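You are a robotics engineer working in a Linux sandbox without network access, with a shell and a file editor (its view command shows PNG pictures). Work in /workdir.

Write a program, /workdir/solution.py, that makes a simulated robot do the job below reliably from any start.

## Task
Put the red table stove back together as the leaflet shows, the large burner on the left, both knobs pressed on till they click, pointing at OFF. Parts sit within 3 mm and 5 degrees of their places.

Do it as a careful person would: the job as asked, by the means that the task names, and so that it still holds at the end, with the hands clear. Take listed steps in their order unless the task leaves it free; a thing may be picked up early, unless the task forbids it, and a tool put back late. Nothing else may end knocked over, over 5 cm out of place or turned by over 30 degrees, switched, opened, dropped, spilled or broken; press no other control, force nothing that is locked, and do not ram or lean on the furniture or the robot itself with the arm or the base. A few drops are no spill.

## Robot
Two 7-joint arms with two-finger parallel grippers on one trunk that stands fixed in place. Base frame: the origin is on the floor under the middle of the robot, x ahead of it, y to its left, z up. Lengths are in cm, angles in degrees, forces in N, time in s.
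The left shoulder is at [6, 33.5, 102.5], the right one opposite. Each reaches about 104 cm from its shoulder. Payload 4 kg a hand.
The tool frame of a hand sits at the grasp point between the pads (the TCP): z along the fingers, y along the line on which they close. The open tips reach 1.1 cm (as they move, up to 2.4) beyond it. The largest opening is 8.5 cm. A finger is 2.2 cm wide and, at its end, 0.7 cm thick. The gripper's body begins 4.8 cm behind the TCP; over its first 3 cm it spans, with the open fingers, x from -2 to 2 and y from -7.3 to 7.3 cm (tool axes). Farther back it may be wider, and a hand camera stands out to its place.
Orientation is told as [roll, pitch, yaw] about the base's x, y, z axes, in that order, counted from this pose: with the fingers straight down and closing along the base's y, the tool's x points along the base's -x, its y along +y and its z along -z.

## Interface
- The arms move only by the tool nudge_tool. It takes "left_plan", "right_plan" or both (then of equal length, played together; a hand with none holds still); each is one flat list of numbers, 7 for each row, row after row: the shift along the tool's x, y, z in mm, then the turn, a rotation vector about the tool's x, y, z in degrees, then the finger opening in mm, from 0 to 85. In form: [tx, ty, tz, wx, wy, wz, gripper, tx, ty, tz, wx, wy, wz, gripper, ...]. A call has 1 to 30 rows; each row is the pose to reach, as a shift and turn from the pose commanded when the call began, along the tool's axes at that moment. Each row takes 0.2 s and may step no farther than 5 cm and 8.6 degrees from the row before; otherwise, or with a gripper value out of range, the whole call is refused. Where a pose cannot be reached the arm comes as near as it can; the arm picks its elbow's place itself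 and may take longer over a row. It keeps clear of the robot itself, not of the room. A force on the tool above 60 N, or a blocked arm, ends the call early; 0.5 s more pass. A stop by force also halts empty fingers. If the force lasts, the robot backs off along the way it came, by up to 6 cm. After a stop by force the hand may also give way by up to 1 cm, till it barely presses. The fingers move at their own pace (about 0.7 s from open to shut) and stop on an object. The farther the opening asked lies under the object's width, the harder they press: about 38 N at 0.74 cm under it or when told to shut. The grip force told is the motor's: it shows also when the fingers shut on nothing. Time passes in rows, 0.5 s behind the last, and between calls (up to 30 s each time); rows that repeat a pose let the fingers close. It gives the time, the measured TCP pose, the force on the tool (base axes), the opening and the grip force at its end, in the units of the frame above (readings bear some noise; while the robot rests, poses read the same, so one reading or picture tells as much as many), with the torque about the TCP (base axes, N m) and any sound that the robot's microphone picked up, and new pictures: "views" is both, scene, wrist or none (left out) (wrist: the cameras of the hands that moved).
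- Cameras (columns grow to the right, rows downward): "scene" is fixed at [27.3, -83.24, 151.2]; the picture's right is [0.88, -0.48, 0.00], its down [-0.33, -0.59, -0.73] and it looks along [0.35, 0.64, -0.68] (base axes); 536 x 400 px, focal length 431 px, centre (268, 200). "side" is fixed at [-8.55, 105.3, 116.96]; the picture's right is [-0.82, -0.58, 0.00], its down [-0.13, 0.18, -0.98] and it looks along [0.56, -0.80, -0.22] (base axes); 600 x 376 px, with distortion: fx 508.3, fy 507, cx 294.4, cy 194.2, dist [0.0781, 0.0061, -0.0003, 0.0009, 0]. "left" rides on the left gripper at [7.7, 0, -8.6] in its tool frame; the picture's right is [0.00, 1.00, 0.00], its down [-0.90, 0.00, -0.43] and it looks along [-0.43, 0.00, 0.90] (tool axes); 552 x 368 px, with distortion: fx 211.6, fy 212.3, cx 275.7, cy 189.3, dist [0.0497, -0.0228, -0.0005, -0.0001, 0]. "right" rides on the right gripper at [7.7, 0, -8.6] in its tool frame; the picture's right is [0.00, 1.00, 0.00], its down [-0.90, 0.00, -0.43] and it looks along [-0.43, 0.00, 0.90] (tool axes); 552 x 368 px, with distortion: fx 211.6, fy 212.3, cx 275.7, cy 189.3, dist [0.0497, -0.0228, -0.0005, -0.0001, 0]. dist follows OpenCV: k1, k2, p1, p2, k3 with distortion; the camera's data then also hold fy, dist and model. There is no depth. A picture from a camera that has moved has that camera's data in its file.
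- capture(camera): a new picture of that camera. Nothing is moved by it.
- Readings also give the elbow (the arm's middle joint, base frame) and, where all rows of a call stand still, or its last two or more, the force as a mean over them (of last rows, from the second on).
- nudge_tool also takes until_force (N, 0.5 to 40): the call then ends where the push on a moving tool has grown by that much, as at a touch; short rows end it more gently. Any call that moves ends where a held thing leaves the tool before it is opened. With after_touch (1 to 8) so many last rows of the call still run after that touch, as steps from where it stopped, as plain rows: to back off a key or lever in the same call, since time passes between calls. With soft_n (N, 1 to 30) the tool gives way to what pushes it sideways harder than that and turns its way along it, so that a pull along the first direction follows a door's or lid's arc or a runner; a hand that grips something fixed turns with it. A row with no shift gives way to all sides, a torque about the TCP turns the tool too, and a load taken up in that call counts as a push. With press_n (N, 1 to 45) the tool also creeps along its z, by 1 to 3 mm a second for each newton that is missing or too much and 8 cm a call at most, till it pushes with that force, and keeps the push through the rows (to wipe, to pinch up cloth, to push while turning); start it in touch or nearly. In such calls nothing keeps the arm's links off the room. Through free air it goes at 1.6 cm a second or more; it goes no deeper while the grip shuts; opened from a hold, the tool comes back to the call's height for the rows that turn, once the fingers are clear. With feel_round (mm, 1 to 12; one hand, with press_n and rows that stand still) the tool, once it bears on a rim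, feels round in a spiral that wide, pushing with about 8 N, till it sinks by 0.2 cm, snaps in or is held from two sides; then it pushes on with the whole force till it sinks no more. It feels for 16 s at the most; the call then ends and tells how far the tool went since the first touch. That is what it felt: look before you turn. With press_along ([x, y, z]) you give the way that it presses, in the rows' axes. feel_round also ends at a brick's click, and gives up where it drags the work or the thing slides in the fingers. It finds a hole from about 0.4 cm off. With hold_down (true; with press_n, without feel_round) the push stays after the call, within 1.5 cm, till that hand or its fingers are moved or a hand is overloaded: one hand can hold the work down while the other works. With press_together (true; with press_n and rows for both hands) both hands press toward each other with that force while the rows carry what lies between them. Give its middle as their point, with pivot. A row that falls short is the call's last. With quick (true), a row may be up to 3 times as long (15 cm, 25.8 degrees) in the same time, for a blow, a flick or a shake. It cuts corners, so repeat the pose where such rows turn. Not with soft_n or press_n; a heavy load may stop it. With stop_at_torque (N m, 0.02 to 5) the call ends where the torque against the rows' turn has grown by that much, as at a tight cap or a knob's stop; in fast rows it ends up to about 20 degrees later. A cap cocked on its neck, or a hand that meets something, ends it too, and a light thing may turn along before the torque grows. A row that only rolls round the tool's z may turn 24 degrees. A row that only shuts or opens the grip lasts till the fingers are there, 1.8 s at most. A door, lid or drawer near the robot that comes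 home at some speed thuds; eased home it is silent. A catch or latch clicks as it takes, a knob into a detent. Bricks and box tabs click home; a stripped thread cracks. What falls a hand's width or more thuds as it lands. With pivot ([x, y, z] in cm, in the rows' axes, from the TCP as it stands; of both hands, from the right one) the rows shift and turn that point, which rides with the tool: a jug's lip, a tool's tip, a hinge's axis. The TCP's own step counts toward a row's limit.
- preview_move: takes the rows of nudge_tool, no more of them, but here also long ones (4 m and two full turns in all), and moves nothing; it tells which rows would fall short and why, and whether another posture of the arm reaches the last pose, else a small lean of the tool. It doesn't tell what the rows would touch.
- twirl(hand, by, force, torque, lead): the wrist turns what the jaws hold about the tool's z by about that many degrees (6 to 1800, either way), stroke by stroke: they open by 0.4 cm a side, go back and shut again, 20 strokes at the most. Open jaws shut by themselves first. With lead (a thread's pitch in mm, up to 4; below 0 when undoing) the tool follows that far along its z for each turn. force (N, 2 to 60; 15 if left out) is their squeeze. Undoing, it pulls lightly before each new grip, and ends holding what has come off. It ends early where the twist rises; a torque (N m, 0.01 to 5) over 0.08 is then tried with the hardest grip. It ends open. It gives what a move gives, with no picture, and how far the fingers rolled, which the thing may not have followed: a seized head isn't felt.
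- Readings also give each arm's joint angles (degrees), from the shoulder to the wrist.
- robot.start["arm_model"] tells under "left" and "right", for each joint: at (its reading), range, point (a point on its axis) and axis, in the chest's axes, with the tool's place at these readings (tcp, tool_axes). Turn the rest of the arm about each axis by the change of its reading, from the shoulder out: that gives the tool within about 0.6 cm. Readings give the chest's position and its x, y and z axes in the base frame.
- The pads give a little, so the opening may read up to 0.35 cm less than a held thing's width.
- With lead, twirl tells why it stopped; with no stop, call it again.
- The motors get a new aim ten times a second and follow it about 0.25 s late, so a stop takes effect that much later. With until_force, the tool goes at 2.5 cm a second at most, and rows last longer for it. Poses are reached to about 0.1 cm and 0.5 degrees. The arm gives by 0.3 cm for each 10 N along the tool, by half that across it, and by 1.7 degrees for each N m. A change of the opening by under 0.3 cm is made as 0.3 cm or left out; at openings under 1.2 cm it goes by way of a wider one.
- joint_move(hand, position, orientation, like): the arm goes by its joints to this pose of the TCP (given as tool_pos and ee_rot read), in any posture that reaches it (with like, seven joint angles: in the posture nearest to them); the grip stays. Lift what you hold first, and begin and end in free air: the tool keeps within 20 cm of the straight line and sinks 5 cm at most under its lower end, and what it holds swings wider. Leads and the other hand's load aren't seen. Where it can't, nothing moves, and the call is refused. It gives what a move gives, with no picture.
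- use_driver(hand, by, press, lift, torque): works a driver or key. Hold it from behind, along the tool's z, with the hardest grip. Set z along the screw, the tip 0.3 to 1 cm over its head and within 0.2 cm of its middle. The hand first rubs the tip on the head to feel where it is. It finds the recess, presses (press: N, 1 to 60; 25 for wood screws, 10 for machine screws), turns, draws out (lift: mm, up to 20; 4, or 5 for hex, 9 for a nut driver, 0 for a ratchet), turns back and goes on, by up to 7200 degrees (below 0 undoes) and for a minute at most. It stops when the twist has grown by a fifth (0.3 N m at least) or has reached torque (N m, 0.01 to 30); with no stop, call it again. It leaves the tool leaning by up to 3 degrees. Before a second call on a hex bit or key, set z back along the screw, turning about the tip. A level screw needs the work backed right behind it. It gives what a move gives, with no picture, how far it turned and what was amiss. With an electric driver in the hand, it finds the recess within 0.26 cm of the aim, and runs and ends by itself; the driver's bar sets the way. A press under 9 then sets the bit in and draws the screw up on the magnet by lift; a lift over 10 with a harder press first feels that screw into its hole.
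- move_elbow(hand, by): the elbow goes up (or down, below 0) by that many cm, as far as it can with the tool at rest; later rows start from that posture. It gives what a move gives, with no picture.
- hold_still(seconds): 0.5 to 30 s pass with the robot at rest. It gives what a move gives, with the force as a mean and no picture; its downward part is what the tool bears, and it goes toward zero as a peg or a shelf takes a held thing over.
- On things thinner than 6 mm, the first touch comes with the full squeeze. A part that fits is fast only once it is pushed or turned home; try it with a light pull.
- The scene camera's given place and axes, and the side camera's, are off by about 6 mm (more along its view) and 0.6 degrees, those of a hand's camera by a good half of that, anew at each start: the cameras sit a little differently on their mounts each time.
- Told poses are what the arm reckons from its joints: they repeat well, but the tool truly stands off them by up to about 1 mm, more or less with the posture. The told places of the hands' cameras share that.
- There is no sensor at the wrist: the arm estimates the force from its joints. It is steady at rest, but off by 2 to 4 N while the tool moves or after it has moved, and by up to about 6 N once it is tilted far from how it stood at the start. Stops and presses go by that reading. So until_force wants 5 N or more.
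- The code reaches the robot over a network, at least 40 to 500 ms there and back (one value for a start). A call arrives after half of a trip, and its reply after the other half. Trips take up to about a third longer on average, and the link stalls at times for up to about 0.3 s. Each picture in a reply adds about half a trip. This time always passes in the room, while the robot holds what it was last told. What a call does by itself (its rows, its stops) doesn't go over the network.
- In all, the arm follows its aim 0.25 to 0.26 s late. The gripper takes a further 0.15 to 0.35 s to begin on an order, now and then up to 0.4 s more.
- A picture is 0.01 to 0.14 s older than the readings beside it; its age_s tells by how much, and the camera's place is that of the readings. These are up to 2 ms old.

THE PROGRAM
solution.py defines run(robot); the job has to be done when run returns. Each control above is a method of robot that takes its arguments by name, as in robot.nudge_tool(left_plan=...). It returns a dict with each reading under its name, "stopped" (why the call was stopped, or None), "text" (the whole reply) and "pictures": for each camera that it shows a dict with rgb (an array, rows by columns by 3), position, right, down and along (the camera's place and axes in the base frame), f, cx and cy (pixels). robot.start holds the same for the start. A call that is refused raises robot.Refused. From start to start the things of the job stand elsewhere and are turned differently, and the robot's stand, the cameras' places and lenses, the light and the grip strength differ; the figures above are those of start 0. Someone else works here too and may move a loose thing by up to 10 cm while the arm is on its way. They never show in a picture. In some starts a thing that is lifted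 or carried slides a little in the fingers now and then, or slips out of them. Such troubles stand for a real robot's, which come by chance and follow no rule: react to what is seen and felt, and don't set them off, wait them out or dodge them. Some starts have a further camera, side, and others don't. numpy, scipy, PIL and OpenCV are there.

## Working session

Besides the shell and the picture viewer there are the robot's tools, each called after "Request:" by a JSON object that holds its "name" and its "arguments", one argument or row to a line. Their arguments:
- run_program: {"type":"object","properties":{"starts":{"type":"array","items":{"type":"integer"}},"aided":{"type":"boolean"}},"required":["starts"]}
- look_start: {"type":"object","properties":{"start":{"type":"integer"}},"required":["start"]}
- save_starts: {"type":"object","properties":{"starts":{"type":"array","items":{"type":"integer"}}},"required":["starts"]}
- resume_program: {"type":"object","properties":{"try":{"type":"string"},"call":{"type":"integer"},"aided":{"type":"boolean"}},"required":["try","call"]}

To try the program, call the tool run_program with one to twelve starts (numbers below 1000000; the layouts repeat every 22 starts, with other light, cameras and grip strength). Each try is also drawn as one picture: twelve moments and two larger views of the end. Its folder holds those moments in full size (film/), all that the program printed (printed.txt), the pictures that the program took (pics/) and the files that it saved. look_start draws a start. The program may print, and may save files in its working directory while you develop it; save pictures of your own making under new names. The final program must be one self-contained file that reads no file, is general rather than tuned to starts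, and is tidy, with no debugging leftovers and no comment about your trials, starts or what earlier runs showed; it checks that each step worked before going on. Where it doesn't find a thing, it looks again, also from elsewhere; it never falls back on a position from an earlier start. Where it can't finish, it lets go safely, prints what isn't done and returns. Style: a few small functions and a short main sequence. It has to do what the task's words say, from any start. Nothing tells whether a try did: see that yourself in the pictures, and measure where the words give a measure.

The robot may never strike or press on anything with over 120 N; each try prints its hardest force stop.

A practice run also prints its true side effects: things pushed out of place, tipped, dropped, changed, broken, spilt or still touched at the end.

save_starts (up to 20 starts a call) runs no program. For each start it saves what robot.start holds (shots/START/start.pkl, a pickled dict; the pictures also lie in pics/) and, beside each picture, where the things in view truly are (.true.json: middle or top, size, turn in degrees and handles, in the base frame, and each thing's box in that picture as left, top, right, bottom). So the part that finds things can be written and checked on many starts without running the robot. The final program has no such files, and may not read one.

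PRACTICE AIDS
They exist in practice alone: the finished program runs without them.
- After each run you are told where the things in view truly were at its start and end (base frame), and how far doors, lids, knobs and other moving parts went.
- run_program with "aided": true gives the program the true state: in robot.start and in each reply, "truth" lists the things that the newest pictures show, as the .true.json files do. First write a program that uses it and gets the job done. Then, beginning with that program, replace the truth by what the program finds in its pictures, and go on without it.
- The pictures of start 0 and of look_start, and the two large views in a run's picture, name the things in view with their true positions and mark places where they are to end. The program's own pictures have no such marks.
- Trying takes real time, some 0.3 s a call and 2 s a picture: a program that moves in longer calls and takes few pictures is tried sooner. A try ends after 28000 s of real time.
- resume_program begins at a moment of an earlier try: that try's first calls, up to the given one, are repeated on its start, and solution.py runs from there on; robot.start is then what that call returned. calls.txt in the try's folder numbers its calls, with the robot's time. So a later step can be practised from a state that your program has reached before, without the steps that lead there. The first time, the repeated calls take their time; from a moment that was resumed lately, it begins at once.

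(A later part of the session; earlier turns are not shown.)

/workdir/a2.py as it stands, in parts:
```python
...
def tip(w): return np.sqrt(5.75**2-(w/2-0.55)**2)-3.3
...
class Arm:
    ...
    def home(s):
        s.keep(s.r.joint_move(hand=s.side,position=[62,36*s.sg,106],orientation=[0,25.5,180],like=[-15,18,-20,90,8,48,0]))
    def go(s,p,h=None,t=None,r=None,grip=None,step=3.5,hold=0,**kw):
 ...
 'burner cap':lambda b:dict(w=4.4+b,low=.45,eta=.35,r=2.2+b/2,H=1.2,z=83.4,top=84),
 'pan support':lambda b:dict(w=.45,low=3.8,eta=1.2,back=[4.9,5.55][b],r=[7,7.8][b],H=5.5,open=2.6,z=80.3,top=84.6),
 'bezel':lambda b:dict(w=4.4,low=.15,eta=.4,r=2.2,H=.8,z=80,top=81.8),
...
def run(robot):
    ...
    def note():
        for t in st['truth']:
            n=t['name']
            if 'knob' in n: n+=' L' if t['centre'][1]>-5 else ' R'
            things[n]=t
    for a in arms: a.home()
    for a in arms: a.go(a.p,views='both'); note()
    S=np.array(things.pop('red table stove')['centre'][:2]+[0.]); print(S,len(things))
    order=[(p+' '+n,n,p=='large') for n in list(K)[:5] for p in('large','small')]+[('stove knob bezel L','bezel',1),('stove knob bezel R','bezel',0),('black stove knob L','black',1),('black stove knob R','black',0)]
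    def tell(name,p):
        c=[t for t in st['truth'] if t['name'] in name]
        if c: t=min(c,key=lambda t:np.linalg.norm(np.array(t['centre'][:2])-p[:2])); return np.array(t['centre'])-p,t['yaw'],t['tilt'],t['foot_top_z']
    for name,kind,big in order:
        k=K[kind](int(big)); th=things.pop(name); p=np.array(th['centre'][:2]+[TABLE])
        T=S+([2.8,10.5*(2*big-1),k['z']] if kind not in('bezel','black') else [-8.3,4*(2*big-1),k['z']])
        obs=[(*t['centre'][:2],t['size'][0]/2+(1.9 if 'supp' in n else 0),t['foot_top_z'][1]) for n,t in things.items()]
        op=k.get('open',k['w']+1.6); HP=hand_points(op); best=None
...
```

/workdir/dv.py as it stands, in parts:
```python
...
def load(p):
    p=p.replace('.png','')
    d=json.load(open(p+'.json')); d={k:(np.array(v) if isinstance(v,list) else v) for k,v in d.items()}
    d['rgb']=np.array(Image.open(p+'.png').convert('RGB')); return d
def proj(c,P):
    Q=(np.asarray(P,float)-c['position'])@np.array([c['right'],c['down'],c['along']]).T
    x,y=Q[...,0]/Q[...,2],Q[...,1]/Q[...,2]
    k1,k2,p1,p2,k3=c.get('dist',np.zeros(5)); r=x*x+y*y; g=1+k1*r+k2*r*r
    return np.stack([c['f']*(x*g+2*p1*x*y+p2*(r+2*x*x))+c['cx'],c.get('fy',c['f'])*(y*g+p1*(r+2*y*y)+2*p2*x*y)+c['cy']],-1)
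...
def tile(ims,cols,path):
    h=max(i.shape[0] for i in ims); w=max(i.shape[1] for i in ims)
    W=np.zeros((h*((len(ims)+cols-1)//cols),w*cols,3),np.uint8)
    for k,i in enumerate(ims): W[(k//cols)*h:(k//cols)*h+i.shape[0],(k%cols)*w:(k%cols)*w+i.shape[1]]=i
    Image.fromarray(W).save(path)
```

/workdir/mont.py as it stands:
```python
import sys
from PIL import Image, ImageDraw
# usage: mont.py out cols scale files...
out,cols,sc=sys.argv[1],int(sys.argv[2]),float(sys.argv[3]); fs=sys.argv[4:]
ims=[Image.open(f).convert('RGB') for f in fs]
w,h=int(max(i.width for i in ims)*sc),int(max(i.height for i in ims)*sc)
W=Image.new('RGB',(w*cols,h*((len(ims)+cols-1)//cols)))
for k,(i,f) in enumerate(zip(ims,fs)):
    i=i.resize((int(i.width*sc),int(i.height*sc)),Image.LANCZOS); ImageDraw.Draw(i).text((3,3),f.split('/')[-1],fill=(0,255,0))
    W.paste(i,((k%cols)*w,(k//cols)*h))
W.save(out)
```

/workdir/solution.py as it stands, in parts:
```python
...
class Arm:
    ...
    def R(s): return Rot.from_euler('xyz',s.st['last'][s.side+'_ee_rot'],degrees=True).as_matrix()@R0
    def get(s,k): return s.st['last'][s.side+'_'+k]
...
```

```bash
cd /workdir
cat > c1.py <<'EOF'
import numpy as np, cv2, json, glob
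from dv import *
from a2 import hand_points, tip
np.set_printoptions(precision=2,suppress=True,linewidth=200)
def toolcam(c):
    d=dict(c); a=np.radians(25.5)
    d.update(position=np.array([7.7,0,-8.6]),right=np.array([0,1.,0]),down=np.array([-np.cos(a),0,-np.sin(a)]),along=np.array([-np.sin(a),0,np.cos(a)]));return d
ims=[]
for f,w in (('011_start101/pics/005_left',8.5),('008_start0/pics/009_left',2.4),('008_start0/pics/013_left',.5),('008_start0/pics/047_right',5.4),('008_start0/pics/167_left',4.4),('008_start0/pics/196_left',1.2)):
    c=load('runs/'+f); t=toolcam(c); im=cv2.convertScaleAbs(c['rgb'],alpha=1.6)
    e=tip(w)
    for s in (-1,1):
        for group in ([(1.1,0,e),(1.1,.8,e),(-1.1,0,e),(-1.1,.8,e),(1.1,0,e-3.7),(1.1,1.5,e-2.3),(-1.1,0,e-3.7)],
                      [(1.4,0,e-3.2),(1.4,1.9,e-3.2),(2,3.2,e-4.6),(2,-.3,e-5.5),(-2,-.3,e-5.5)]):
            P=np.array([(x,s*(w/2+y),z) for x,y,z in group])
            if len(group)==5: P=np.r_[P,[(2,s*(5.6+w*.23),-6.5),(2,s*1.,-5.)]]
            uv=proj(t,P); cv2.polylines(im,[cv2.convexHull(np.int32(uv))],True,(0,255,0),1)
    cv2.line(im,(0,322),(552,322),(0,255,255))
    ims.append(im)
tile(ims,3,'tmp/m.png')
rad={'large drip ring':(3,5.5),'small drip ring':(2.5,4.8),'large burner cup':(1.9,2.5),'small burner cup':(1.4,2),'large burner crown':(1.6,2.6),'small burner crown':(1.2,2.1),'large burner cap':(0,2.3),'small burner cap':(0,1.8),'stove knob bezel':(1,1.8),'black stove knob':(0,1.3)}
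out={}
for run in sorted(glob.glob('runs/011_start10[1-7]')):
    T=json.load(open(run+'/truth.json'))
    for f in sorted(glob.glob(run+'/pics/*_left.png')+glob.glob(run+'/pics/*_right.png')):
        if '000_' in f: continue
        c=load(f)
        for t in T:
            if t['name'] not in rad: continue
            P=np.array([*t['centre'][:2],t['foot_top_z'][1]]); d=c['position']-P
            u,v=proj(c,P)
            if np.hypot(*d[:2])>.6*d[2] or not(30<u<520 and 20<v<200): continue
            a=np.linspace(0,6.28,24); n=np.c_[np.cos(a),np.sin(a),0*a]
            def col(rs,P): uv=np.float32(proj(c,P+rs[:,None,None]*n)); return np.median(cv2.remap(c['rgb'],uv[...,0],uv[...,1],1).reshape(-1,3),0)
            k=col(np.linspace(*rad[t['name']],4),P); w=col(np.array([2.,3])+t['size'][0]/2,np.r_[P[:2],74])
            out.setdefault(t['name'].split()[-1],[]).append(k); out.setdefault('wood',[]).append(w)
import matplotlib; matplotlib.use('Agg'); import matplotlib.pyplot as plt
fig,ax=plt.subplots(1,2,figsize=(14,6))
for n,v in out.items():
    v=np.array(v)+1; ax[0].plot(v[:,2]/v[:,0],v[:,1]/v[:,0],'.',label=n); ax[1].plot(v[:,2]/v[:,0],v[:,0],'.')
ax[0].legend(); plt.savefig('tmp/m2.png')
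EOF
python3 c1.py
```

```text
Traceback (most recent call last):
  File "/workdir/c1.py", line 37, in <module>
    import matplotlib; matplotlib.use('Agg'); import matplotlib.pyplot as plt
    ^^^^^^^^^^^^^^^^^
ModuleNotFoundError: No module named 'matplotlib'
```

View /workdir/tmp/m.png

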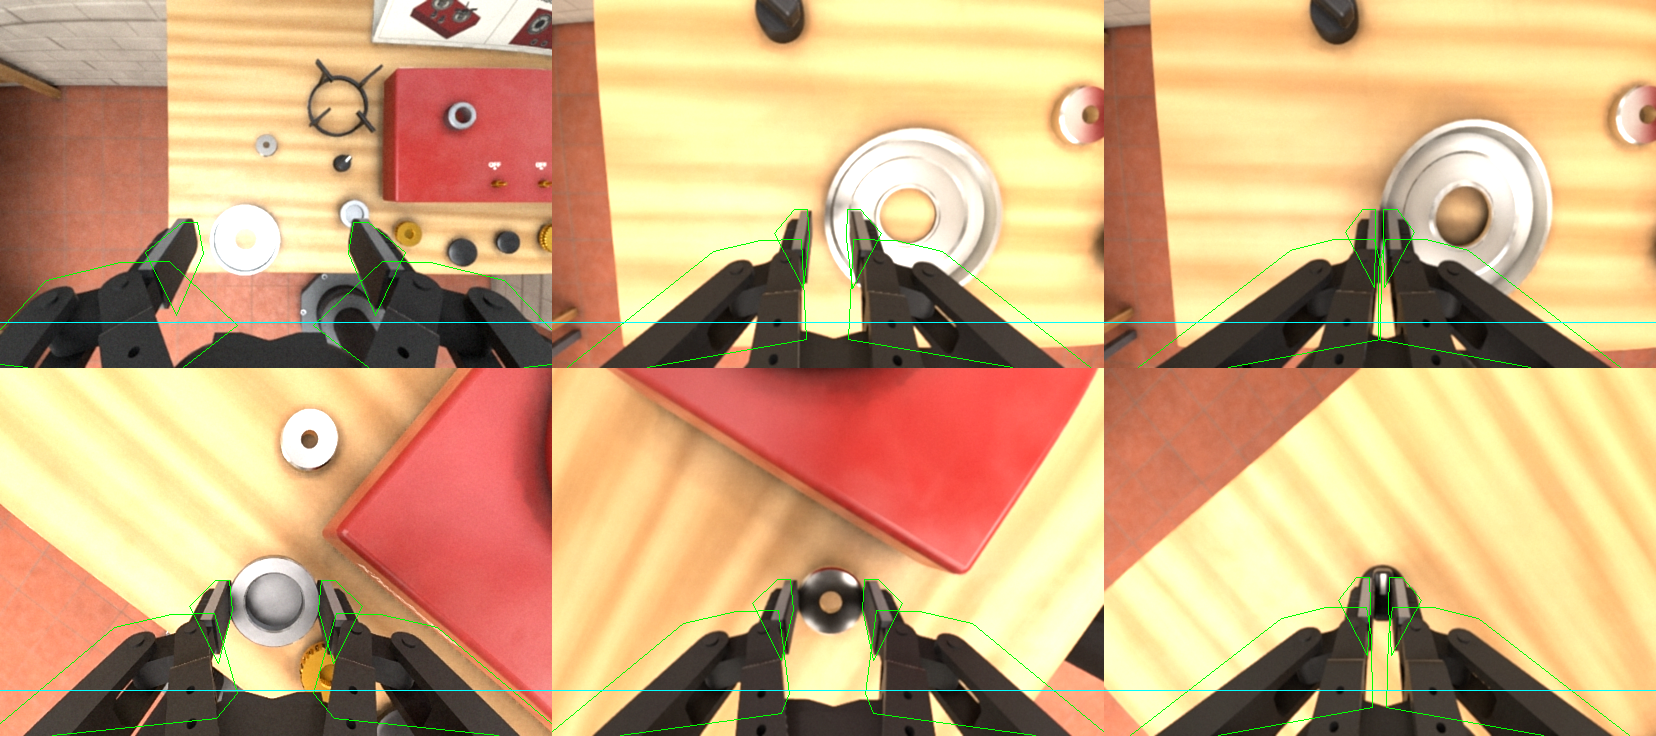

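```bash
cd /workdir && python3 - <<'EOF'
import re
s=open('c1.py').read()
a=s.index("    for s in (-1,1):"); b=s.index("    ims.append(im)")
s=s[:a]+"""    for s in (-1,1):
        P=np.array([(1.1,s*(w/2+y),e+z) for y,z in ((-.1,.2),(.95,.2),(1.6,-3.1),(3.1,-3.5),(3.5,-4),(7.2-w/4,-8.2),(-.1,-8.2))])
        cv2.polylines(im,[np.int32(proj(t,P))],True,(0,255,0),1)
    cv2.polylines(im,[np.int32(proj(t,[(2,-4,-5.1),(2,4,-5.1)]))],True,(0,255,0),1)
"""+s[b:]
s=s[:s.index("import matplotlib")]+"""
I=np.full((600,1400,3),255,np.uint8); cols=[(255,0,0),(0,160,0),(0,0,255),(200,0,200),(0,180,180),(0,0,0),(255,140,0)]
for k,(n,v) in enumerate(out.items()):
    cv2.putText(I,n,(10,20+20*k),0,.6,cols[k],2)
    for r,g,b in np.array(v)+1:
        cv2.circle(I,(int(b/r*550),int(600-(g/r-.5)*900)),2,cols[k],-1); cv2.circle(I,(700+int(b/r*550),int(600-r*2.2)),2,cols[k],-1)
for x in np.arange(0,1.3,.1):
    for o in (0,700): cv2.putText(I,'%.1f'%x,(o+int(x*550)-8,595),0,.4,(0,0,0))
for y in np.arange(.5,1.2,.1): cv2.putText(I,'%.1f'%y,(660,int(600-(y-.5)*900)),0,.4,(0,0,0))
Image.fromarray(I).save('tmp/m2.png')
"""
open('c1.py','w').write(s)
EOF
python3 c1.py; python3 mont.py tmp/m3.png 1 0.85 tmp/m.png tmp/m2.png
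```

```text
(no output)
```

View /workdir/tmp/m3.png

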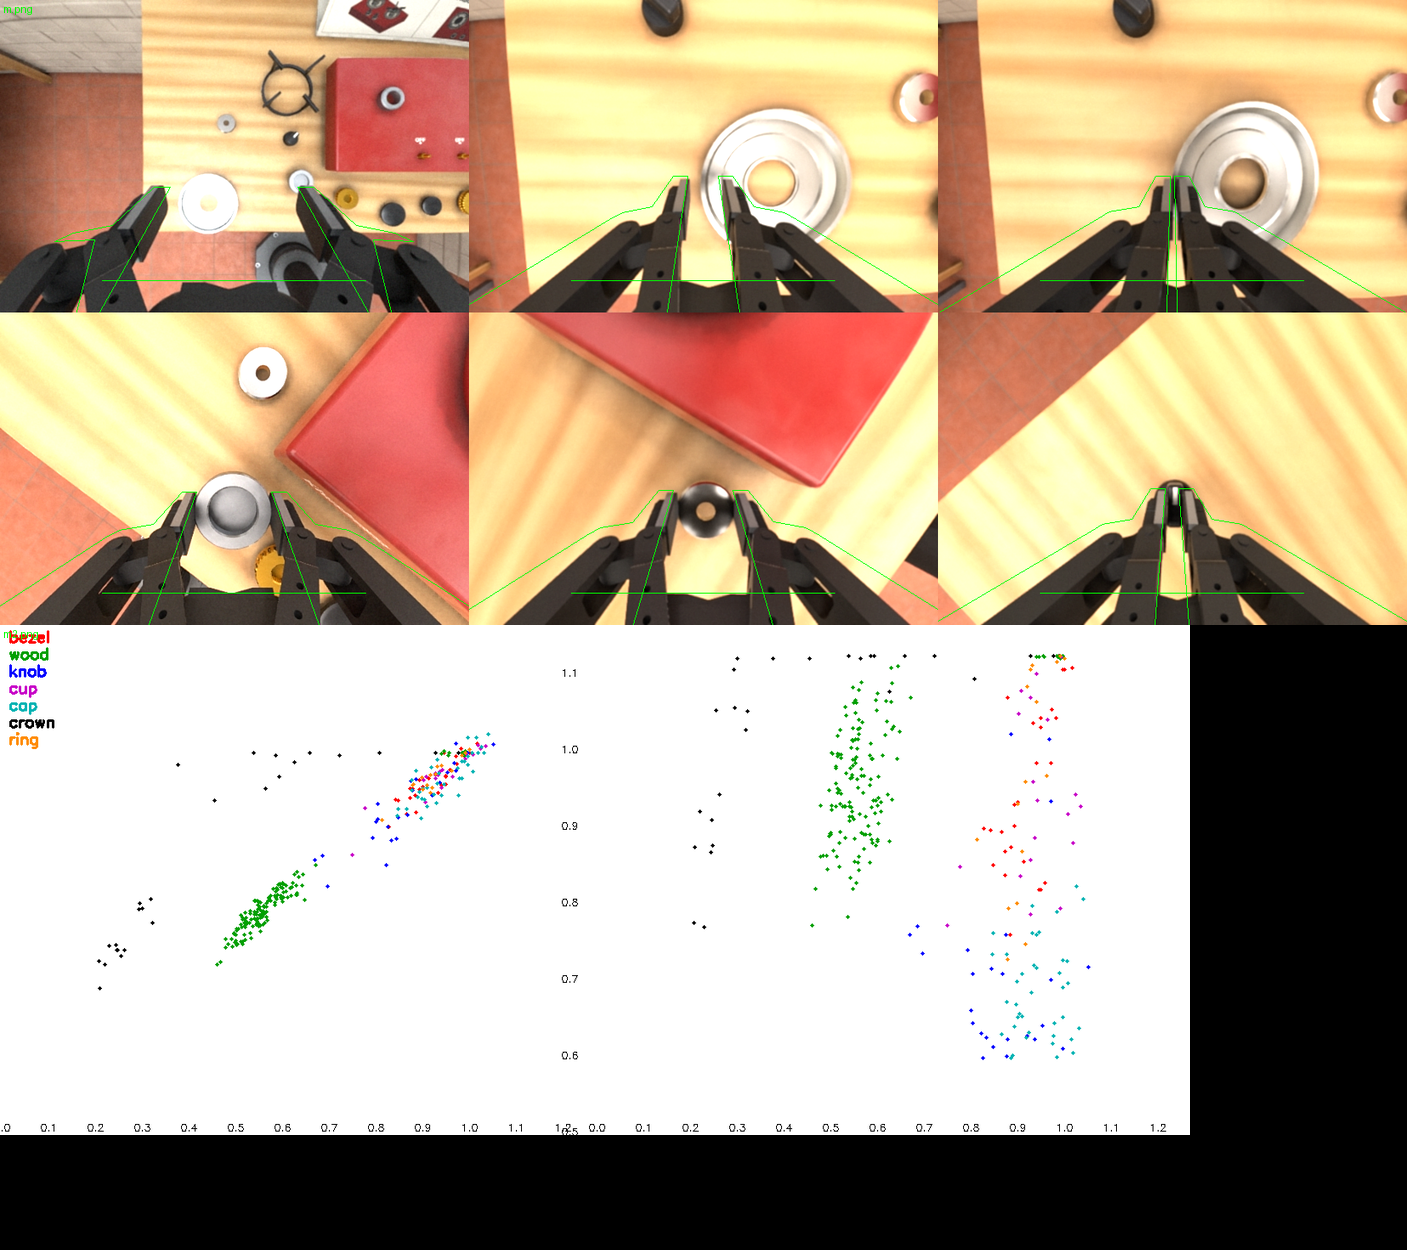

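```bash
cd /workdir && python3 - <<'EOF'
import glob,numpy as np
from PIL import Image
r=[]
for f in glob.glob('runs/0*/pics/*_left.png')+glob.glob('runs/0*/pics/*_right.png')+glob.glob('shots/*/pics/*t.png'):
    a=np.array(Image.open(f).convert('RGB'))[:220]; r.append(((a.min(2)>245).mean(),np.median(a[...,0]),f))
r.sort(reverse=True)
for x in r[:10]: print(x)
r.sort(key=lambda x:x[1]); print(r[:4], len(r))
r.sort(reverse=True)
import os; os.system('python3 mont.py tmp/m.png 3 0.8 '+' '.join(x[2] for x in r[:6]))
EOF
```

```text
(np.float64(0.4565546772068511), np.float64(255.0), 'runs/011_start105/pics/005_left.png')
(np.float64(0.4331521739130435), np.float64(255.0), 'runs/011_start105/pics/010_left.png')
(np.float64(0.41970520421607377), np.float64(255.0), 'runs/011_start105/pics/008_left.png')
(np.float64(0.3997941370223979), np.float64(255.0), 'runs/011_start105/pics/007_left.png')
(np.float64(0.3889739789196311), np.float64(255.0), 'runs/011_start105/pics/017_left.png')
(np.float64(0.2997282608695652), np.float64(255.0), 'runs/011_start105/pics/000_left.png')
(np.float64(0.27620223978919634), np.float64(255.0), 'runs/011_start105/pics/011_left.png')
(np.float64(0.210449604743083), np.float64(255.0), 'runs/011_start105/pics/014_left.png')
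(np.float64(0.2023550724637681), np.float64(255.0), 'runs/011_start105/pics/015_left.png')
(np.float64(0.12177206851119894), np.float64(255.0), 'runs/011_start105/pics/013_left.png')
[(np.float64(0.0), np.float64(101.0), 'runs/011_start107/pics/020_right.png'), (np.float64(0.0), np.float64(105.0), 'runs/011_start102/pics/020_right.png'), (np.float64(0.0), np.float64(110.0), 'runs/011_start102/pics/006_right.png'), (np.float64(0.0), np.float64(116.0), 'runs/011_start107/pics/022_right.png')] 600
```

View /workdir/tmp/m.png

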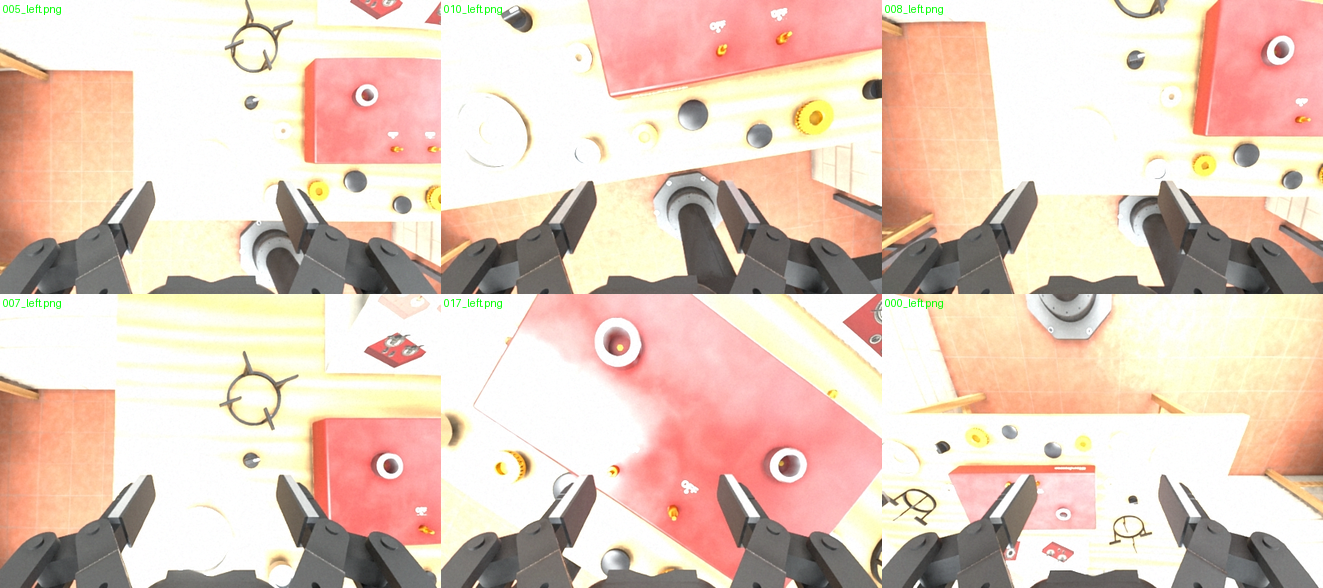

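```bash
cd /workdir && ls runs/011_start105/pics | grep png | tr '\n' ' '; python3 mont.py tmp/m.png 3 0.8 runs/011_start105/pics/000_{scene,right,side}.png runs/011_start105/pics/0{06,20,21,26}_right.png runs/011_start105/pics/01{3,4}_left.png 2>&1 | tail -1
```

```text
000_left.png 000_right.png 000_scene.png 000_side.png 005_left.png 006_right.png 007_left.png 008_left.png 010_left.png 011_left.png 013_left.png 014_left.png 015_left.png 017_left.png 020_right.png 021_right.png 022_right.png 024_right.png 025_right.png 026_right.png 028_right.png 029_right.png 
```

Request:
{"name": "save_starts", "arguments": {
  "starts": [200,201,202,203,204,205,206,207,208,209,210,211,212,213,214,215,216,217,218,219]
}}

```text
shots/200: start.pkl, pics/000_scene.true.json, pics/000_right.true.json, pics/000_left.true.json, pics/000_side.true.json
shots/201: start.pkl, pics/000_scene.true.json, pics/000_right.true.json, pics/000_left.true.json, pics/000_side.true.json
shots/202: start.pkl, pics/000_scene.true.json, pics/000_right.true.json, pics/000_left.true.json, pics/000_side.true.json
shots/203: start.pkl, pics/000_scene.true.json, pics/000_right.true.json, pics/000_left.true.json, pics/000_side.true.json
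shots/204: start.pkl, pics/000_scene.true.json, pics/000_right.true.json, pics/000_left.true.json, pics/000_side.true.json
shots/205: start.pkl, pics/000_scene.true.json, pics/000_right.true.json, pics/000_left.true.json, pics/000_side.true.json
shots/206: start.pkl, pics/000_scene.true.json, pics/000_right.true.json, pics/000_left.true.json, pics/000_side.true.json
shots/207: start.pkl, pics/000_scene.true.json, pics/000_right.true.json, pics/000_left.true.json, pics/000_side.true.json
shots/208: start.pkl, pics/000_scene.true.json, pics/000_right.true.json, pics/000_left.true.json, pics/000_side.true.json
shots/209: start.pkl, pics/000_scene.true.json, pics/000_right.true.json, pics/000_left.true.json, pics/000_side.true.json
shots/210: start.pkl, pics/000_scene.true.json, pics/000_right.true.json, pics/000_left.true.json, pics/000_side.true.json
shots/211: start.pkl, pics/000_scene.true.json, pics/000_right.true.json, pics/000_left.true.json, pics/000_side.true.json
shots/212: start.pkl, pics/000_scene.true.json, pics/000_right.true.json, pics/000_left.true.json, pics/000_side.true.json
shots/213: start.pkl, pics/000_scene.true.json, pics/000_right.true.json, pics/000_left.true.json, pics/000_side.true.json
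shots/214: start.pkl, pics/000_scene.true.json, pics/000_right.true.json, pics/000_left.true.json, pics/000_side.true.json
shots/215: start.pkl, pics/000_scene.true.json, pics/000_right.true.json, pics/000_left.true.json, pics/000_side.true.json
shots/216: start.pkl, pics/000_scene.true.json, pics/000_right.true.json, pics/000_left.true.json, pics/000_side.true.json
shots/217: start.pkl, pics/000_scene.true.json, pics/000_right.true.json, pics/000_left.true.json, pics/000_side.true.json
shots/218: start.pkl, pics/000_scene.true.json, pics/000_right.true.json, pics/000_left.true.json, pics/000_side.true.json
shots/219: start.pkl, pics/000_scene.true.json, pics/000_right.true.json, pics/000_left.true.json, pics/000_side.true.json
```

View /workdir/tmp/m.png

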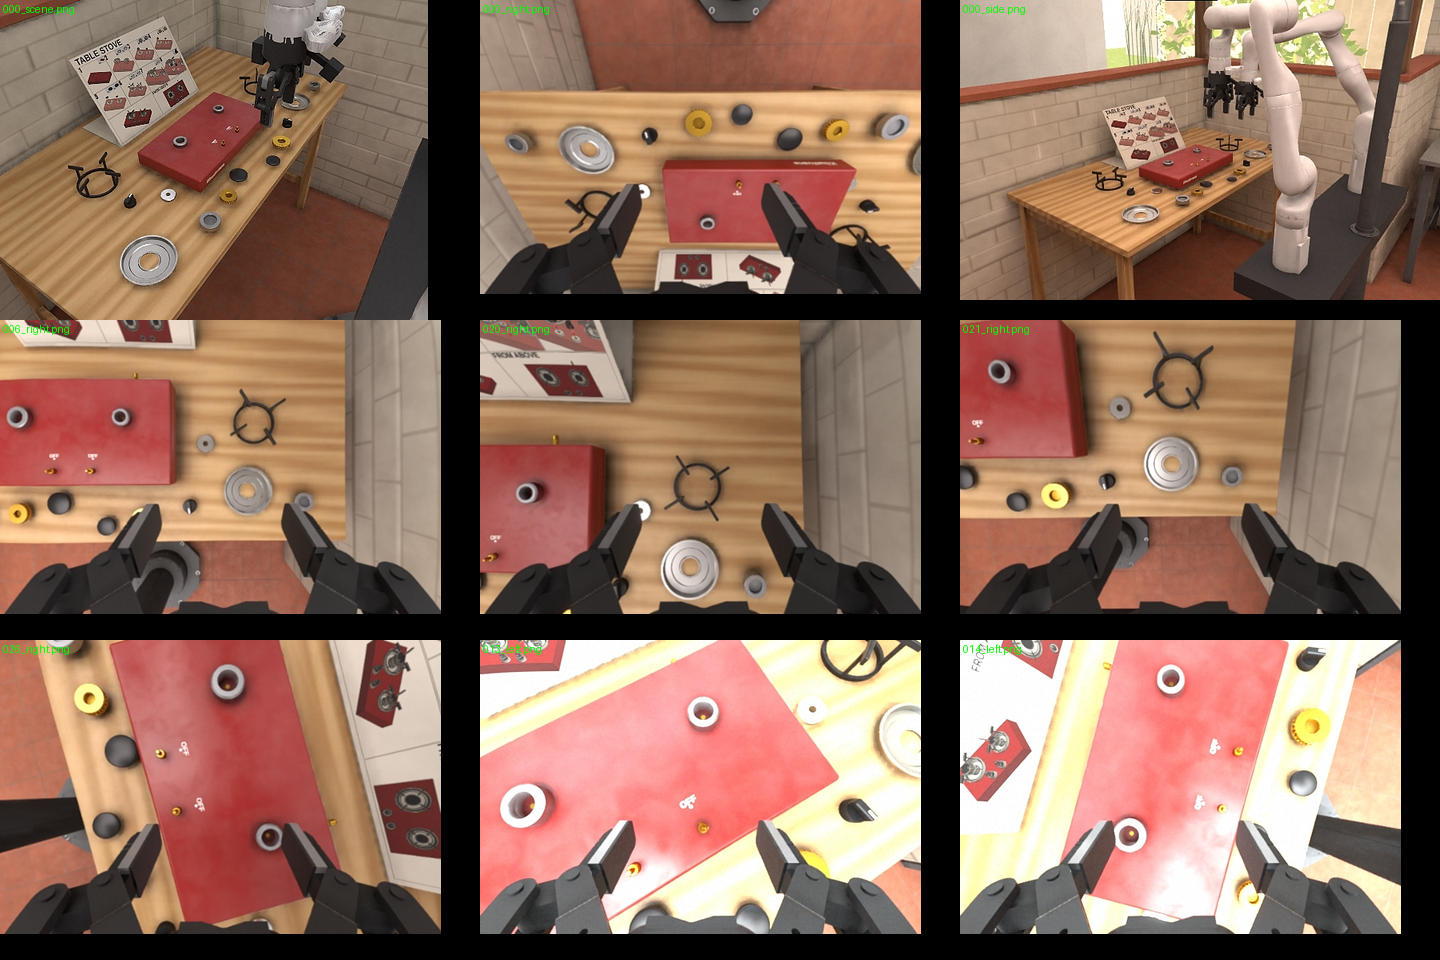

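```bash
cd /workdir && python3 - <<'EOF'
import glob,numpy as np
from PIL import Image
fs=glob.glob('shots/*/pics/000_left.png')+glob.glob('shots/*/pics/000_right.png')+glob.glob('runs/011*/pics/000_left.png')+glob.glob('runs/011*/pics/000_right.png')
r=[]
for f in fs:
    a=np.array(Image.open(f).convert('RGB')); r.append((round(float(np.median(a[:220,:,0]))),round(float((a[:220].min(2)>245).mean()),2),int(np.median(a[350:,60:130])),f))
r.sort(); print(len(r),[x[:3] for x in r])
import os; os.system('python3 mont.py tmp/m2.png 4 0.6 '+' '.join(x[3] for x in r[:4]+r[-8:])); print([x[3] for x in r[:4]+r[-8:]])
EOF
```

```text
100 [(116, 0.0, 17), (118, 0.0, 32), (119, 0.0, 29), (120, 0.0, 14), (121, 0.0, 20), (122, 0.0, 20), (123, 0.0, 14), (123, 0.0, 24), (123, 0.0, 24), (124, 0.0, 27), (124, 0.0, 32), (125, 0.0, 25), (129, 0.0, 25), (130, 0.0, 17), (130, 0.0, 21), (130, 0.0, 22), (130, 0.0, 30), (130, 0.0, 37), (131, 0.0, 17), (131, 0.0, 24), (133, 0.0, 12), (133, 0.0, 24), (133, 0.0, 24), (133, 0.0, 26), (133, 0.0, 26), (133, 0.0, 30), (134, 0.0, 27), (134, 0.0, 40), (135, 0.0, 19), (135, 0.0, 26), (137, 0.0, 16), (138, 0.0, 19), (138, 0.0, 22), (138, 0.0, 36), (138, 0.0, 40), (139, 0.0, 30), (140, 0.0, 24), (141, 0.0, 14), (141, 0.0, 32), (142, 0.0, 21), (144, 0.0, 24), (144, 0.0, 25), (145, 0.0, 23), (145, 0.0, 27), (145, 0.0, 30), (146, 0.0, 17), (146, 0.0, 23), (146, 0.0, 24), (147, 0.0, 29), (148, 0.0, 26), (149, 0.0, 24), (149, 0.0, 40), (151, 0.0, 36), (152, 0.0, 26), (152, 0.0, 27), (152, 0.0, 30), (152, 0.0, 33), (153, 0.0, 18), (153, 0.0, 30), (153, 0.0, 30), (153, 0.0, 36), (155, 0.0, 20), (155, 0.0, 23), (156, 0.0, 33), (156, 0.0, 40), (159, 0.0, 23), (159, 0.0, 29), (160, 0.0, 23), (160, 0.0, 25), (160, 0.0, 30), (160, 0.0, 36), (161, 0.0, 14), (161, 0.0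, 21), (161, 0.0, 30), (161, 0.0, 37), (162, 0.0, 20), (162, 0.0, 21), (163, 0.0, 28), (163, 0.0, 36), (164, 0.0, 21), (166, 0.0, 34), (166, 0.0, 39), (167, 0.0, 25), (168, 0.0, 44), (170, 0.0, 23), (170, 0.0, 26), (171, 0.0, 43), (173, 0.0, 28), (175, 0.0, 18), (176, 0.01, 38), (177, 0.0, 31), (177, 0.0, 41), (178, 0.0, 43), (179, 0.0, 22), (182, 0.0, 22), (187, 0.0, 25), (192, 0.0, 24), (193, 0.01, 38), (199, 0.01, 26), (255, 0.3, 103)]
['shots/219/pics/000_left.png', 'shots/20/pics/000_left.png', 'shots/205/pics/000_left.png', 'runs/011_start102/pics/000_right.png', 'shots/11/pics/000_right.png', 'shots/21/pics/000_left.png', 'shots/19/pics/000_left.png', 'shots/217/pics/000_left.png', 'runs/011_start103/pics/000_right.png', 'shots/11/pics/000_left.png', 'shots/215/pics/000_left.png', 'runs/011_start105/pics/000_left.png']
```

View /workdir/tmp/m2.png

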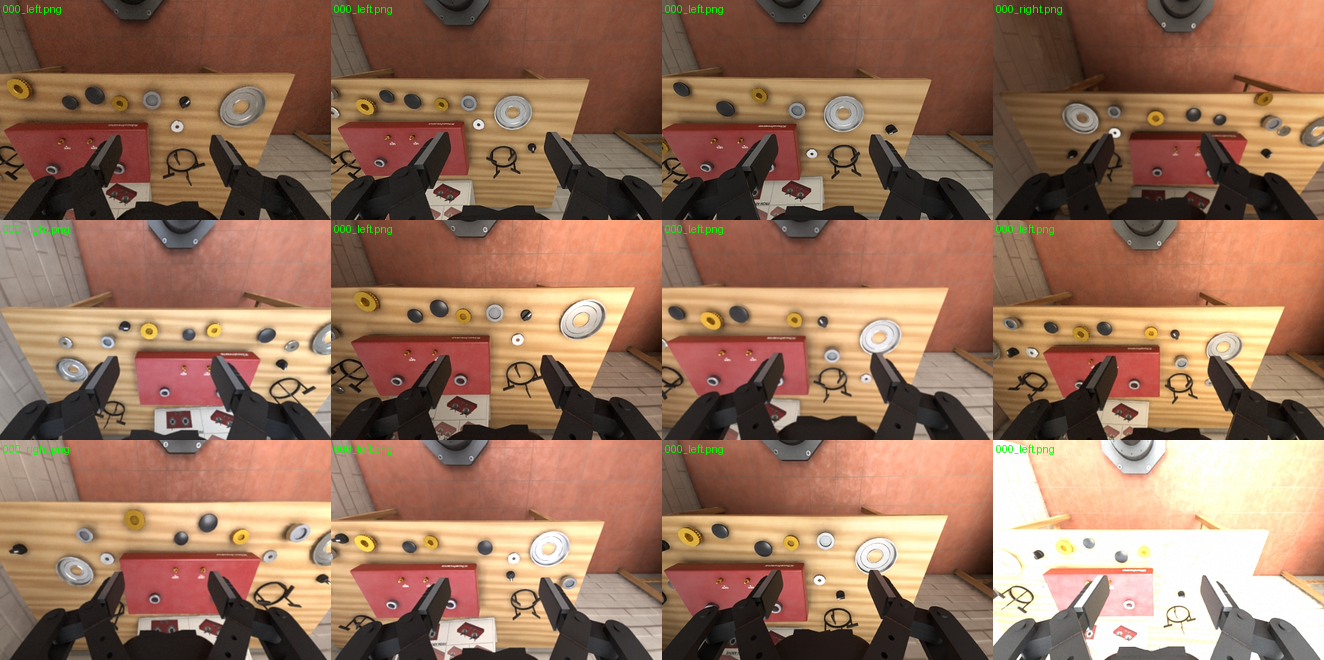

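```bash
cd /workdir
cat > vis.py <<'EOF'
from dataclasses import dataclass, field

import cv2
import numpy as np
from scipy.optimize import least_squares
from scipy.spatial.transform import Rotation

UP = np.array([0, 0, 1.0])
PALE, DARK, BRASS, RED = range(4)
WOOD = np.array([185, 145, 104.0])


def heading_vector(degrees):
    angle = np.radians(degrees)
    return np.stack([np.cos(angle), np.sin(angle), 0 * angle], -1)


def wrap(degrees, period=360):
    return (degrees + period / 2) % period - period / 2


def ramp(value, low, high):
    return np.clip((value - low) / (high - low), 0, 1)


def attitude(pose):
    """Rotation of a thing's pose: x, y, z of its foot's middle, yaw, and lean about x and y."""
    lean = Rotation.from_rotvec([pose[4], pose[5], 0], degrees=True)
    return (lean * Rotation.from_euler("z", pose[3], degrees=True)).as_matrix()


def fingertip(opening):
    """How far the fingertips reach beyond the TCP."""
    return np.sqrt(5.75 ** 2 - (opening / 2 - 0.55) ** 2) - 3.3


def circle(radius, top, bottom=None, count=36):
    """Edge points: x, y, outward normal, and height where the wall is hidden and where it shows.
    A negative radius makes a hole."""
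    normal = heading_vector(np.linspace(0, 360, count, endpoint=False))[:, :2]
    return np.c_[radius * normal, normal, np.tile([top, top if bottom is None else bottom], (count, 1))]


def bar(start, end, width, top, bottom, yaws=(0,)):
    """Edge points along both sides of radial bars."""
    return np.array([[*(along * a + side * width / 2 * b)[:2], *(side * b[:2]), top, bottom]
                     for a, b in ((heading_vector(yaw), heading_vector(yaw + 90)) for yaw in yaws)
                     for along in np.linspace(start, end, 8) for side in (-1, 1)])


def patch(colour, radii, height, yaws=np.arange(0, 360, 30)):
    """Surface points: x, y, z and the colour that they should show."""
    return np.array([[*(radius * heading_vector(yaw))[:2], height, colour] for radius in radii for yaw in yaws])


@dataclass
class Shape:
    rims: np.ndarray
    face: np.ndarray
    spokes: np.ndarray = field(default_factory=lambda: np.zeros((0, 6)))
    marks: np.ndarray = None


class View:
    """A hand camera's picture, redrawn as if the camera looked straight down."""
    FOCAL, HALF = 230, 300

    def __init__(self, picture, mount, balance, fingers):
        self.told_eye = np.array(picture["position"])
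        self.told_axes = np.array([picture["right"], picture["down"], picture["along"]])
        self.eye, self.axes = self.mounted(mount)
        slope = (np.arange(2 * self.HALF) - self.HALF) / self.FOCAL
        rays = np.dstack([*np.meshgrid(slope, slope), -np.ones((2 * self.HALF,) * 2)]) @ self.axes.T
        x, y = np.moveaxis(rays[..., :2] / np.maximum(rays[..., 2:], 0.05), -1, 0)
        k1, k2, p1, p2, k3 = picture.get("dist", np.zeros(5))
        square = np.minimum(x * x + y * y, 3)
        gain = 1 + square * (k1 + square * (k2 + square * k3))
        u = picture["cx"] + picture["f"] * (x * gain + 2 * p1 * x * y + p2 * (square + 2 * x * x))
        v = picture["cy"] + picture.get("fy", picture["f"]) * (y * gain + 2 * p2 * x * y + p1 * (square + 2 * y * y))
        rgb = cv2.GaussianBlur(np.float32(picture["rgb"] * balance), (0, 0), 0.7)
        self.rgb = cv2.remap(rgb, np.float32(u), np.float32(v), cv2.INTER_CUBIC, borderMode=cv2.BORDER_REPLICATE)
        seen = np.uint8((u > 2) & (v > 2) & (u < rgb.shape[1] - 3) & (v < rgb.shape[0] - 3))
        for outline in fingers:
            cv2.fillPoly(seen, [np.int32(self.pixel(outline).round())], 0)
        self.seen = cv2.erode(seen, np.ones((3, 3), np.uint8), borderValue=0)
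        self.edges, self.colours = self.features()

    def mounted(self, mount):
        turn = Rotation.from_rotvec(mount[3:], degrees=True).as_matrix()
        return self.told_eye + mount[:3] @ self.told_axes, turn @ self.told_axes

    def features(self):
        """Thinned edges as doubled angles, and how much each pixel is of each colour."""
        slope = (cv2.Sobel(self.rgb, -1, 1, 0) + 1j * cv2.Sobel(self.rgb, -1, 0, 1)) / 8
        power = np.float32((np.abs(slope) ** 2).sum(-1))
        edges = (slope ** 2).sum(-1) / (cv2.dilate(power, np.ones((3, 3))) + 60)
        red, green, blue = np.moveaxis(np.maximum(self.rgb, 0) + 4, -1, 0)
        grey = ramp(np.minimum(green, blue) / red, 0.66, 0.8)
        return edges, np.dstack([grey * ramp(red, 60, 110), np.maximum(grey, ramp(red, 90, 60)) * ramp(red, 160, 90),
                                 ramp((green - blue) / red, 0.28, 0.38),
                                 ramp((red - green) / red, 0.25, 0.4) * ramp(blue / green, 0.84, 0.92)])

    def pixel(self, points):
        return (points[..., :2] - self.eye[:2]) * (self.FOCAL / (self.eye[2] - points[..., 2:])) + self.HALF

    def index(self, points):
        pixel = np.clip(self.pixel(points) + 0.5, 0, 2 * self.HALF - 1).astype(int)
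        return pixel[..., 1], pixel[..., 0]

    def outline(self, edges, foot, rotation=np.eye(3)):
        """Where a thing's edge points stand as seen from here, and their normals."""
        points = edges[:, [0, 1, 4]] @ rotation.T + foot[..., None, :]
        normals = edges[:, 2:4] @ rotation[:, :2].T
        shows = ((self.eye - points) * normals).sum(-1) > 0
        return points + (shows * (edges[:, 5] - edges[:, 4]))[..., None] * rotation[:, 2], normals


def colour_match(view, face, foot, rotation=np.eye(3)):
    index = view.index(face[:, :3] @ rotation.T + foot[..., None, :])
    seen = view.seen[index]
    return (view.colours[(*index, face[:, 3].astype(int))] * seen).sum(-1) / (seen.sum(-1) + 1)


def likeness(views, shape, feet):
    """How well the shape, stood upright at each of these places, agrees with the pictures: 0 to 1."""
    total, weights = np.zeros(len(feet)), np.zeros(len(feet))
    for view in views:
        slope = np.linalg.norm(feet[:, :2] - view.eye[:2], axis=1) / (view.eye[2] - feet[:, 2])
        near = slope < 0.95
        points, normals = view.outline(shape.rims, feet[near])
        index = view.index(points)
        seen = view.seen[index]
        agreement = (view.edges[index] * (normals[:, 0] - 1j * normals[:, 1]) ** 2).real
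        edge = (agreement * seen).sum(-1) / (seen.sum(-1) + 1)
        weight = ramp(seen.mean(-1), 0.3, 1) * (1 - slope[near]) ** 2
        total[near] += weight * edge * (0.35 + 0.65 * colour_match(view, shape.face, feet[near]))
        weights[near] += weight
    return total / (weights + 0.01)


def grid(centre, half_x, half_y, step):
    x, y = np.meshgrid(np.arange(-half_x, half_x + 1e-6, step), np.arange(-half_y, half_y + 1e-6, step))
    return np.c_[x.ravel(), y.ravel(), np.zeros(x.size)] + centre[:3]


def best_yaw(views, shape, foot):
    yaws = np.arange(-180, 180, 3.0)
    return yaws[np.argmax([sum(colour_match(view, shape.marks, foot, attitude([0, 0, 0, yaw, 0, 0]))
                               for view in views) for yaw in yaws])]


def nearest_edges(view, points, normals, reach):
    """The pixel of the clearest edge within reach pixels across each point, and whether there is one."""
    steps = np.arange(-reach - 1, reach + 1.01, 0.25)
    lines = np.float32(view.pixel(points)[:, None] + steps[:, None] * normals[:, None, :2])
    colours = cv2.remap(view.rgb, lines[..., 0], lines[..., 1], cv2.INTER_CUBIC)
    contrast = np.linalg.norm(colours[:, 6:] - colours[:, :-6], axis=-1)
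    peaks = (contrast[:, 1:-1] >= contrast[:, 2:]) & (contrast[:, 1:-1] >= contrast[:, :-2])
    best = np.argmax(peaks * contrast[:, 1:-1] / (1 + (steps[4:-4] / reach) ** 2), axis=1)
    rows = np.arange(len(points))
    return lines[rows, best + 4], peaks[rows, best] & (contrast[rows, best + 1] > 6)


def fit(view, shape, pose, slack):
    """Pulls a pose onto the picture's edges; slack is how far each of its figures is expected to stray.
    Gives the pose and the share of the outline that agrees with it."""
    edges, change = np.r_[shape.rims, shape.spokes], np.zeros(6)
    for reach in (4, 3, 2, 2):
        start = pose + change * slack
        points, normals = view.outline(edges, start[:3], attitude(start))
        found, clear = nearest_edges(view, points, normals, reach)
        seen = view.seen[view.index(points)] > 0
        local, use = (points - start[:3]) @ attitude(start), seen & clear

        def misfit(change):
            trial = pose + change * slack
            across = ((view.pixel(local @ attitude(trial).T + trial[:3]) - found) * normals[:, :2]).sum(-1)
            return np.r_[across[use], change]

        result = least_squares(misfit, change, loss="cauchy", f_scale=0.7)
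        change = result.x
    return pose + change * slack, np.sum(np.abs(result.fun[:-6]) < 1) / max(seen.sum(), 0.3 * len(edges))


def finger_outlines(position, rotation, opening):
    tip = fingertip(opening)
    outline = np.array([(1.1, 0, 0.1), (1.1, 0.9, 0.1), (1.1, 1.6, -3.1), (1.1, 3.1, -3.5), (1.1, 3.5, -4),
                        (1.1, 7.5 - opening / 5, -8), (-2, -0.1, -8), (-1.1, -0.05, -3.5), (-1.1, -0.05, 0.1)])
    outline += [0, opening / 2, tip]
    body = np.array([(2, -6, -5.1), (2, 6, -5.1), (2, 6, -8), (2, -6, -8)])
    return [points @ rotation.T + position for points in (outline, outline * [1, -1, 1], body)]


DIAGONALS = (0, 90, 180, 270)
SHAPES = {}
for big, size in ((1, 'large'), (0, 'small')):
    def s(a, b): return a if big else b
    SHAPES[size + ' drip ring'] = Shape(np.r_[circle(s(6.7, 5.9), 1.2, count=48), circle(-s(2.3, 1.9), .3)], patch(PALE, (s(3.5, 3), s(5, 4.4)), .3))
    SHAPES[size + ' burner cup'] = Shape(np.r_[circle(s(2.7, 2.2), 2.8, 1.2), circle(-s(1.75, 1.25), 2.8)], patch(PALE, (.6, s(2.2, 1.7)), 2.8))
    SHAPES[size + ' burner crown'] = Shape(np.r_[circle(s(2.9, 2.4), 1.7, .7), circle(-s(1.45, 1.0), 1.7)], patch(BRASS, (.5, s(2.2, 1.7)), 1.7))
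    SHAPES[size + ' burner cap'] = Shape(circle(s(2.7, 2.2), 1.0, .6), patch(DARK, (.8, s(2.1, 1.6)), 1.1))
    SHAPES[size + ' pan support'] = Shape(np.r_[circle(s(5.9, 5.3), .6, 0), circle(-s(5.3, 4.7), .6, 0)], patch(DARK, (s(5.6, 5),), .4, np.arange(0, 360, 15)),
        bar(3.6, s(7.5, 6.7), .45, 5.5, 4.5, DIAGONALS), patch(DARK, np.linspace(3.6, s(7.5, 6.7), 8), 5.3, DIAGONALS))
SHAPES['stove knob bezel'] = Shape(np.r_[circle(2.2, .55, 0), circle(-.68, .8, count=24)], patch(PALE, (1.1, 1.6), .8))
SHAPES['black stove knob'] = Shape(circle(1.7, 1.2, 0), patch(DARK, (.8, 1.3), 1.2), bar(.4, 1.3, .3, 2.5, 2.5), patch(PALE, np.linspace(.4, 1.3, 8), 2.5, (0,)))
SEATS = [Shape(np.r_[circle(-1.35, 1.4), circle(2.2, 1.2, 0)], patch(PALE, (1.7,), 1.4)), Shape(np.r_[circle(-1.15, 1.4), circle(1.8, 1.2, 0)], patch(PALE, (1.45,), 1.4))]
SPINDLE = Shape(np.r_[circle(.6, .7, 0, 24), circle(.3, 1.8, count=16)], patch(BRASS, (.1, .45), .8))
EOF
cat > dv2.py <<'EOF'
from vis import *
from dv import load, tile
import json, glob
from PIL import Image
np.set_printoptions(precision=2,suppress=True,linewidth=200)
a=np.radians(25.5); CAM=np.array([[0,1,0],[-np.cos(a),0,-np.sin(a)],[-np.sin(a),0,np.cos(a)]])
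def mkview(f,mount=np.zeros(6),w=8.5,balance=np.ones(3)):
    c=load(f); A=np.array([c['right'],c['down'],c['along']]); R=A.T@CAM; p=c['position']-R@[7.7,0,-8.6]
    v=View(c,np.array(mount),balance,finger_outlines(p,R,w)); v.f=f; return v
def crop(v,centre,half,size=260,shape=None,pose=None,mask=True,gain=1):
    c=v.pixel(np.array(centre[:3])); h=half*v.FOCAL/(v.eye[2]-centre[2]); k=size/2/h
    M=np.array([[k,0,size/2-k*c[0]],[0,k,size/2-k*c[1]]])
    im=v.rgb*gain
    if mask: im=im+(1-v.seen[...,None])*np.float32([0,0,60])
    im=np.uint8(np.clip(cv2.warpAffine(np.float32(im),M,(size,size),flags=cv2.INTER_CUBIC),0,255))
    if shape is not None:
        P,_=v.outline(np.r_[shape.rims,shape.spokes],pose[:3],attitude(pose))
        for q in v.pixel(P)@M[:,:2].T+M[:,2]: cv2.circle(im,(int(round(q[0]*16)),int(round(q[1]*16))),14,(0,255,0),-1,cv2.LINE_AA,4)
    return im
def locate(v,shape,guess,search,slack):
    feet=grid(guess,search,search,.1); s=likeness([v],shape,feet); pose=np.r_[feet[s.argmax()],0,0,0]
    if shape.marks is not None: pose[3]=best_yaw([v],shape,pose[:3])
    p,q=fit(v,shape,pose,np.array(slack)); return p,q,s.max()
EOF
cat > c2.py <<'EOF'
from dv2 import *
import time
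run='runs/011_start101'; S=np.array([74,-5,80.]); T=json.load(open(run+'/truth.json')); S[:2]=[t for t in T if 'table stove' in t['name']][0]['centre'][:2]
ims=[]
for f in sorted(glob.glob(run+'/pics/*_left.png'))[-4:]:
    t0=time.time(); v=mkview(f); t1=time.time()
    for sh,o in ((SEATS[0],[2.8,10.5,0]),(SEATS[1],[2.8,-10.5,0]),(SPINDLE,[-8.3,4,0]),(SPINDLE,[-8.3,-4,0])):
        p,q,s=locate(v,sh,S+o,1.5,[1,1,0,0,0,0]); print(p[:3]-S-o,round(q,2),round(s,2))
        ims.append(crop(v,p[:3]+UP,3 if sh is not SPINDLE else 1.8,200,sh,p))
    print(t1-t0,time.time()-t1)
    ims.append(cv2.resize(np.uint8(np.clip(v.rgb+(1-v.seen[...,None])*[0,0,80],0,255)),(200,200),interpolation=cv2.INTER_AREA))
tile(ims,5,'tmp/m.png')
EOF
python3 c2.py
```

```text
[0.64 0.17 0.  ] 0.86 0.14
[ 0.64 -0.3   0.  ] 0.88 0.58
[0.43 0.06 0.  ] 1.0 0.28
[ 0.41 -0.1   0.  ] 0.75 0.24
0.28288769721984863 0.20193815231323242
[ 0.39 -0.29  0.  ] 0.73 0.55
[ 0.38 -0.59  0.  ] 0.94 0.64
[ 0.31 -0.34  0.  ] 0.78 0.37
[ 0.25 -0.63  0.  ] 0.7 0.2
0.16133332252502441 0.2168867588043213
[0.65 0.08 0.  ] 0.68 0.44
[-1.59 -1.57  0.  ] 0.05 0.0
[ 0.22 -0.37  0.  ] 0.92 0.2
[ 0.28 -0.32  0.  ] 0.78 0.2
0.13112545013427734 0.1466808319091797
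[0.32 0.42 0.  ] 0.83 0.61
[0.29 0.12 0.  ] 0.86 0.54
[0.19 0.37 0.  ] 0.75 0.28
[0.16 0.21 0.  ] 0.68 0.19
0.1113746166229248 0.16767382621765137
```

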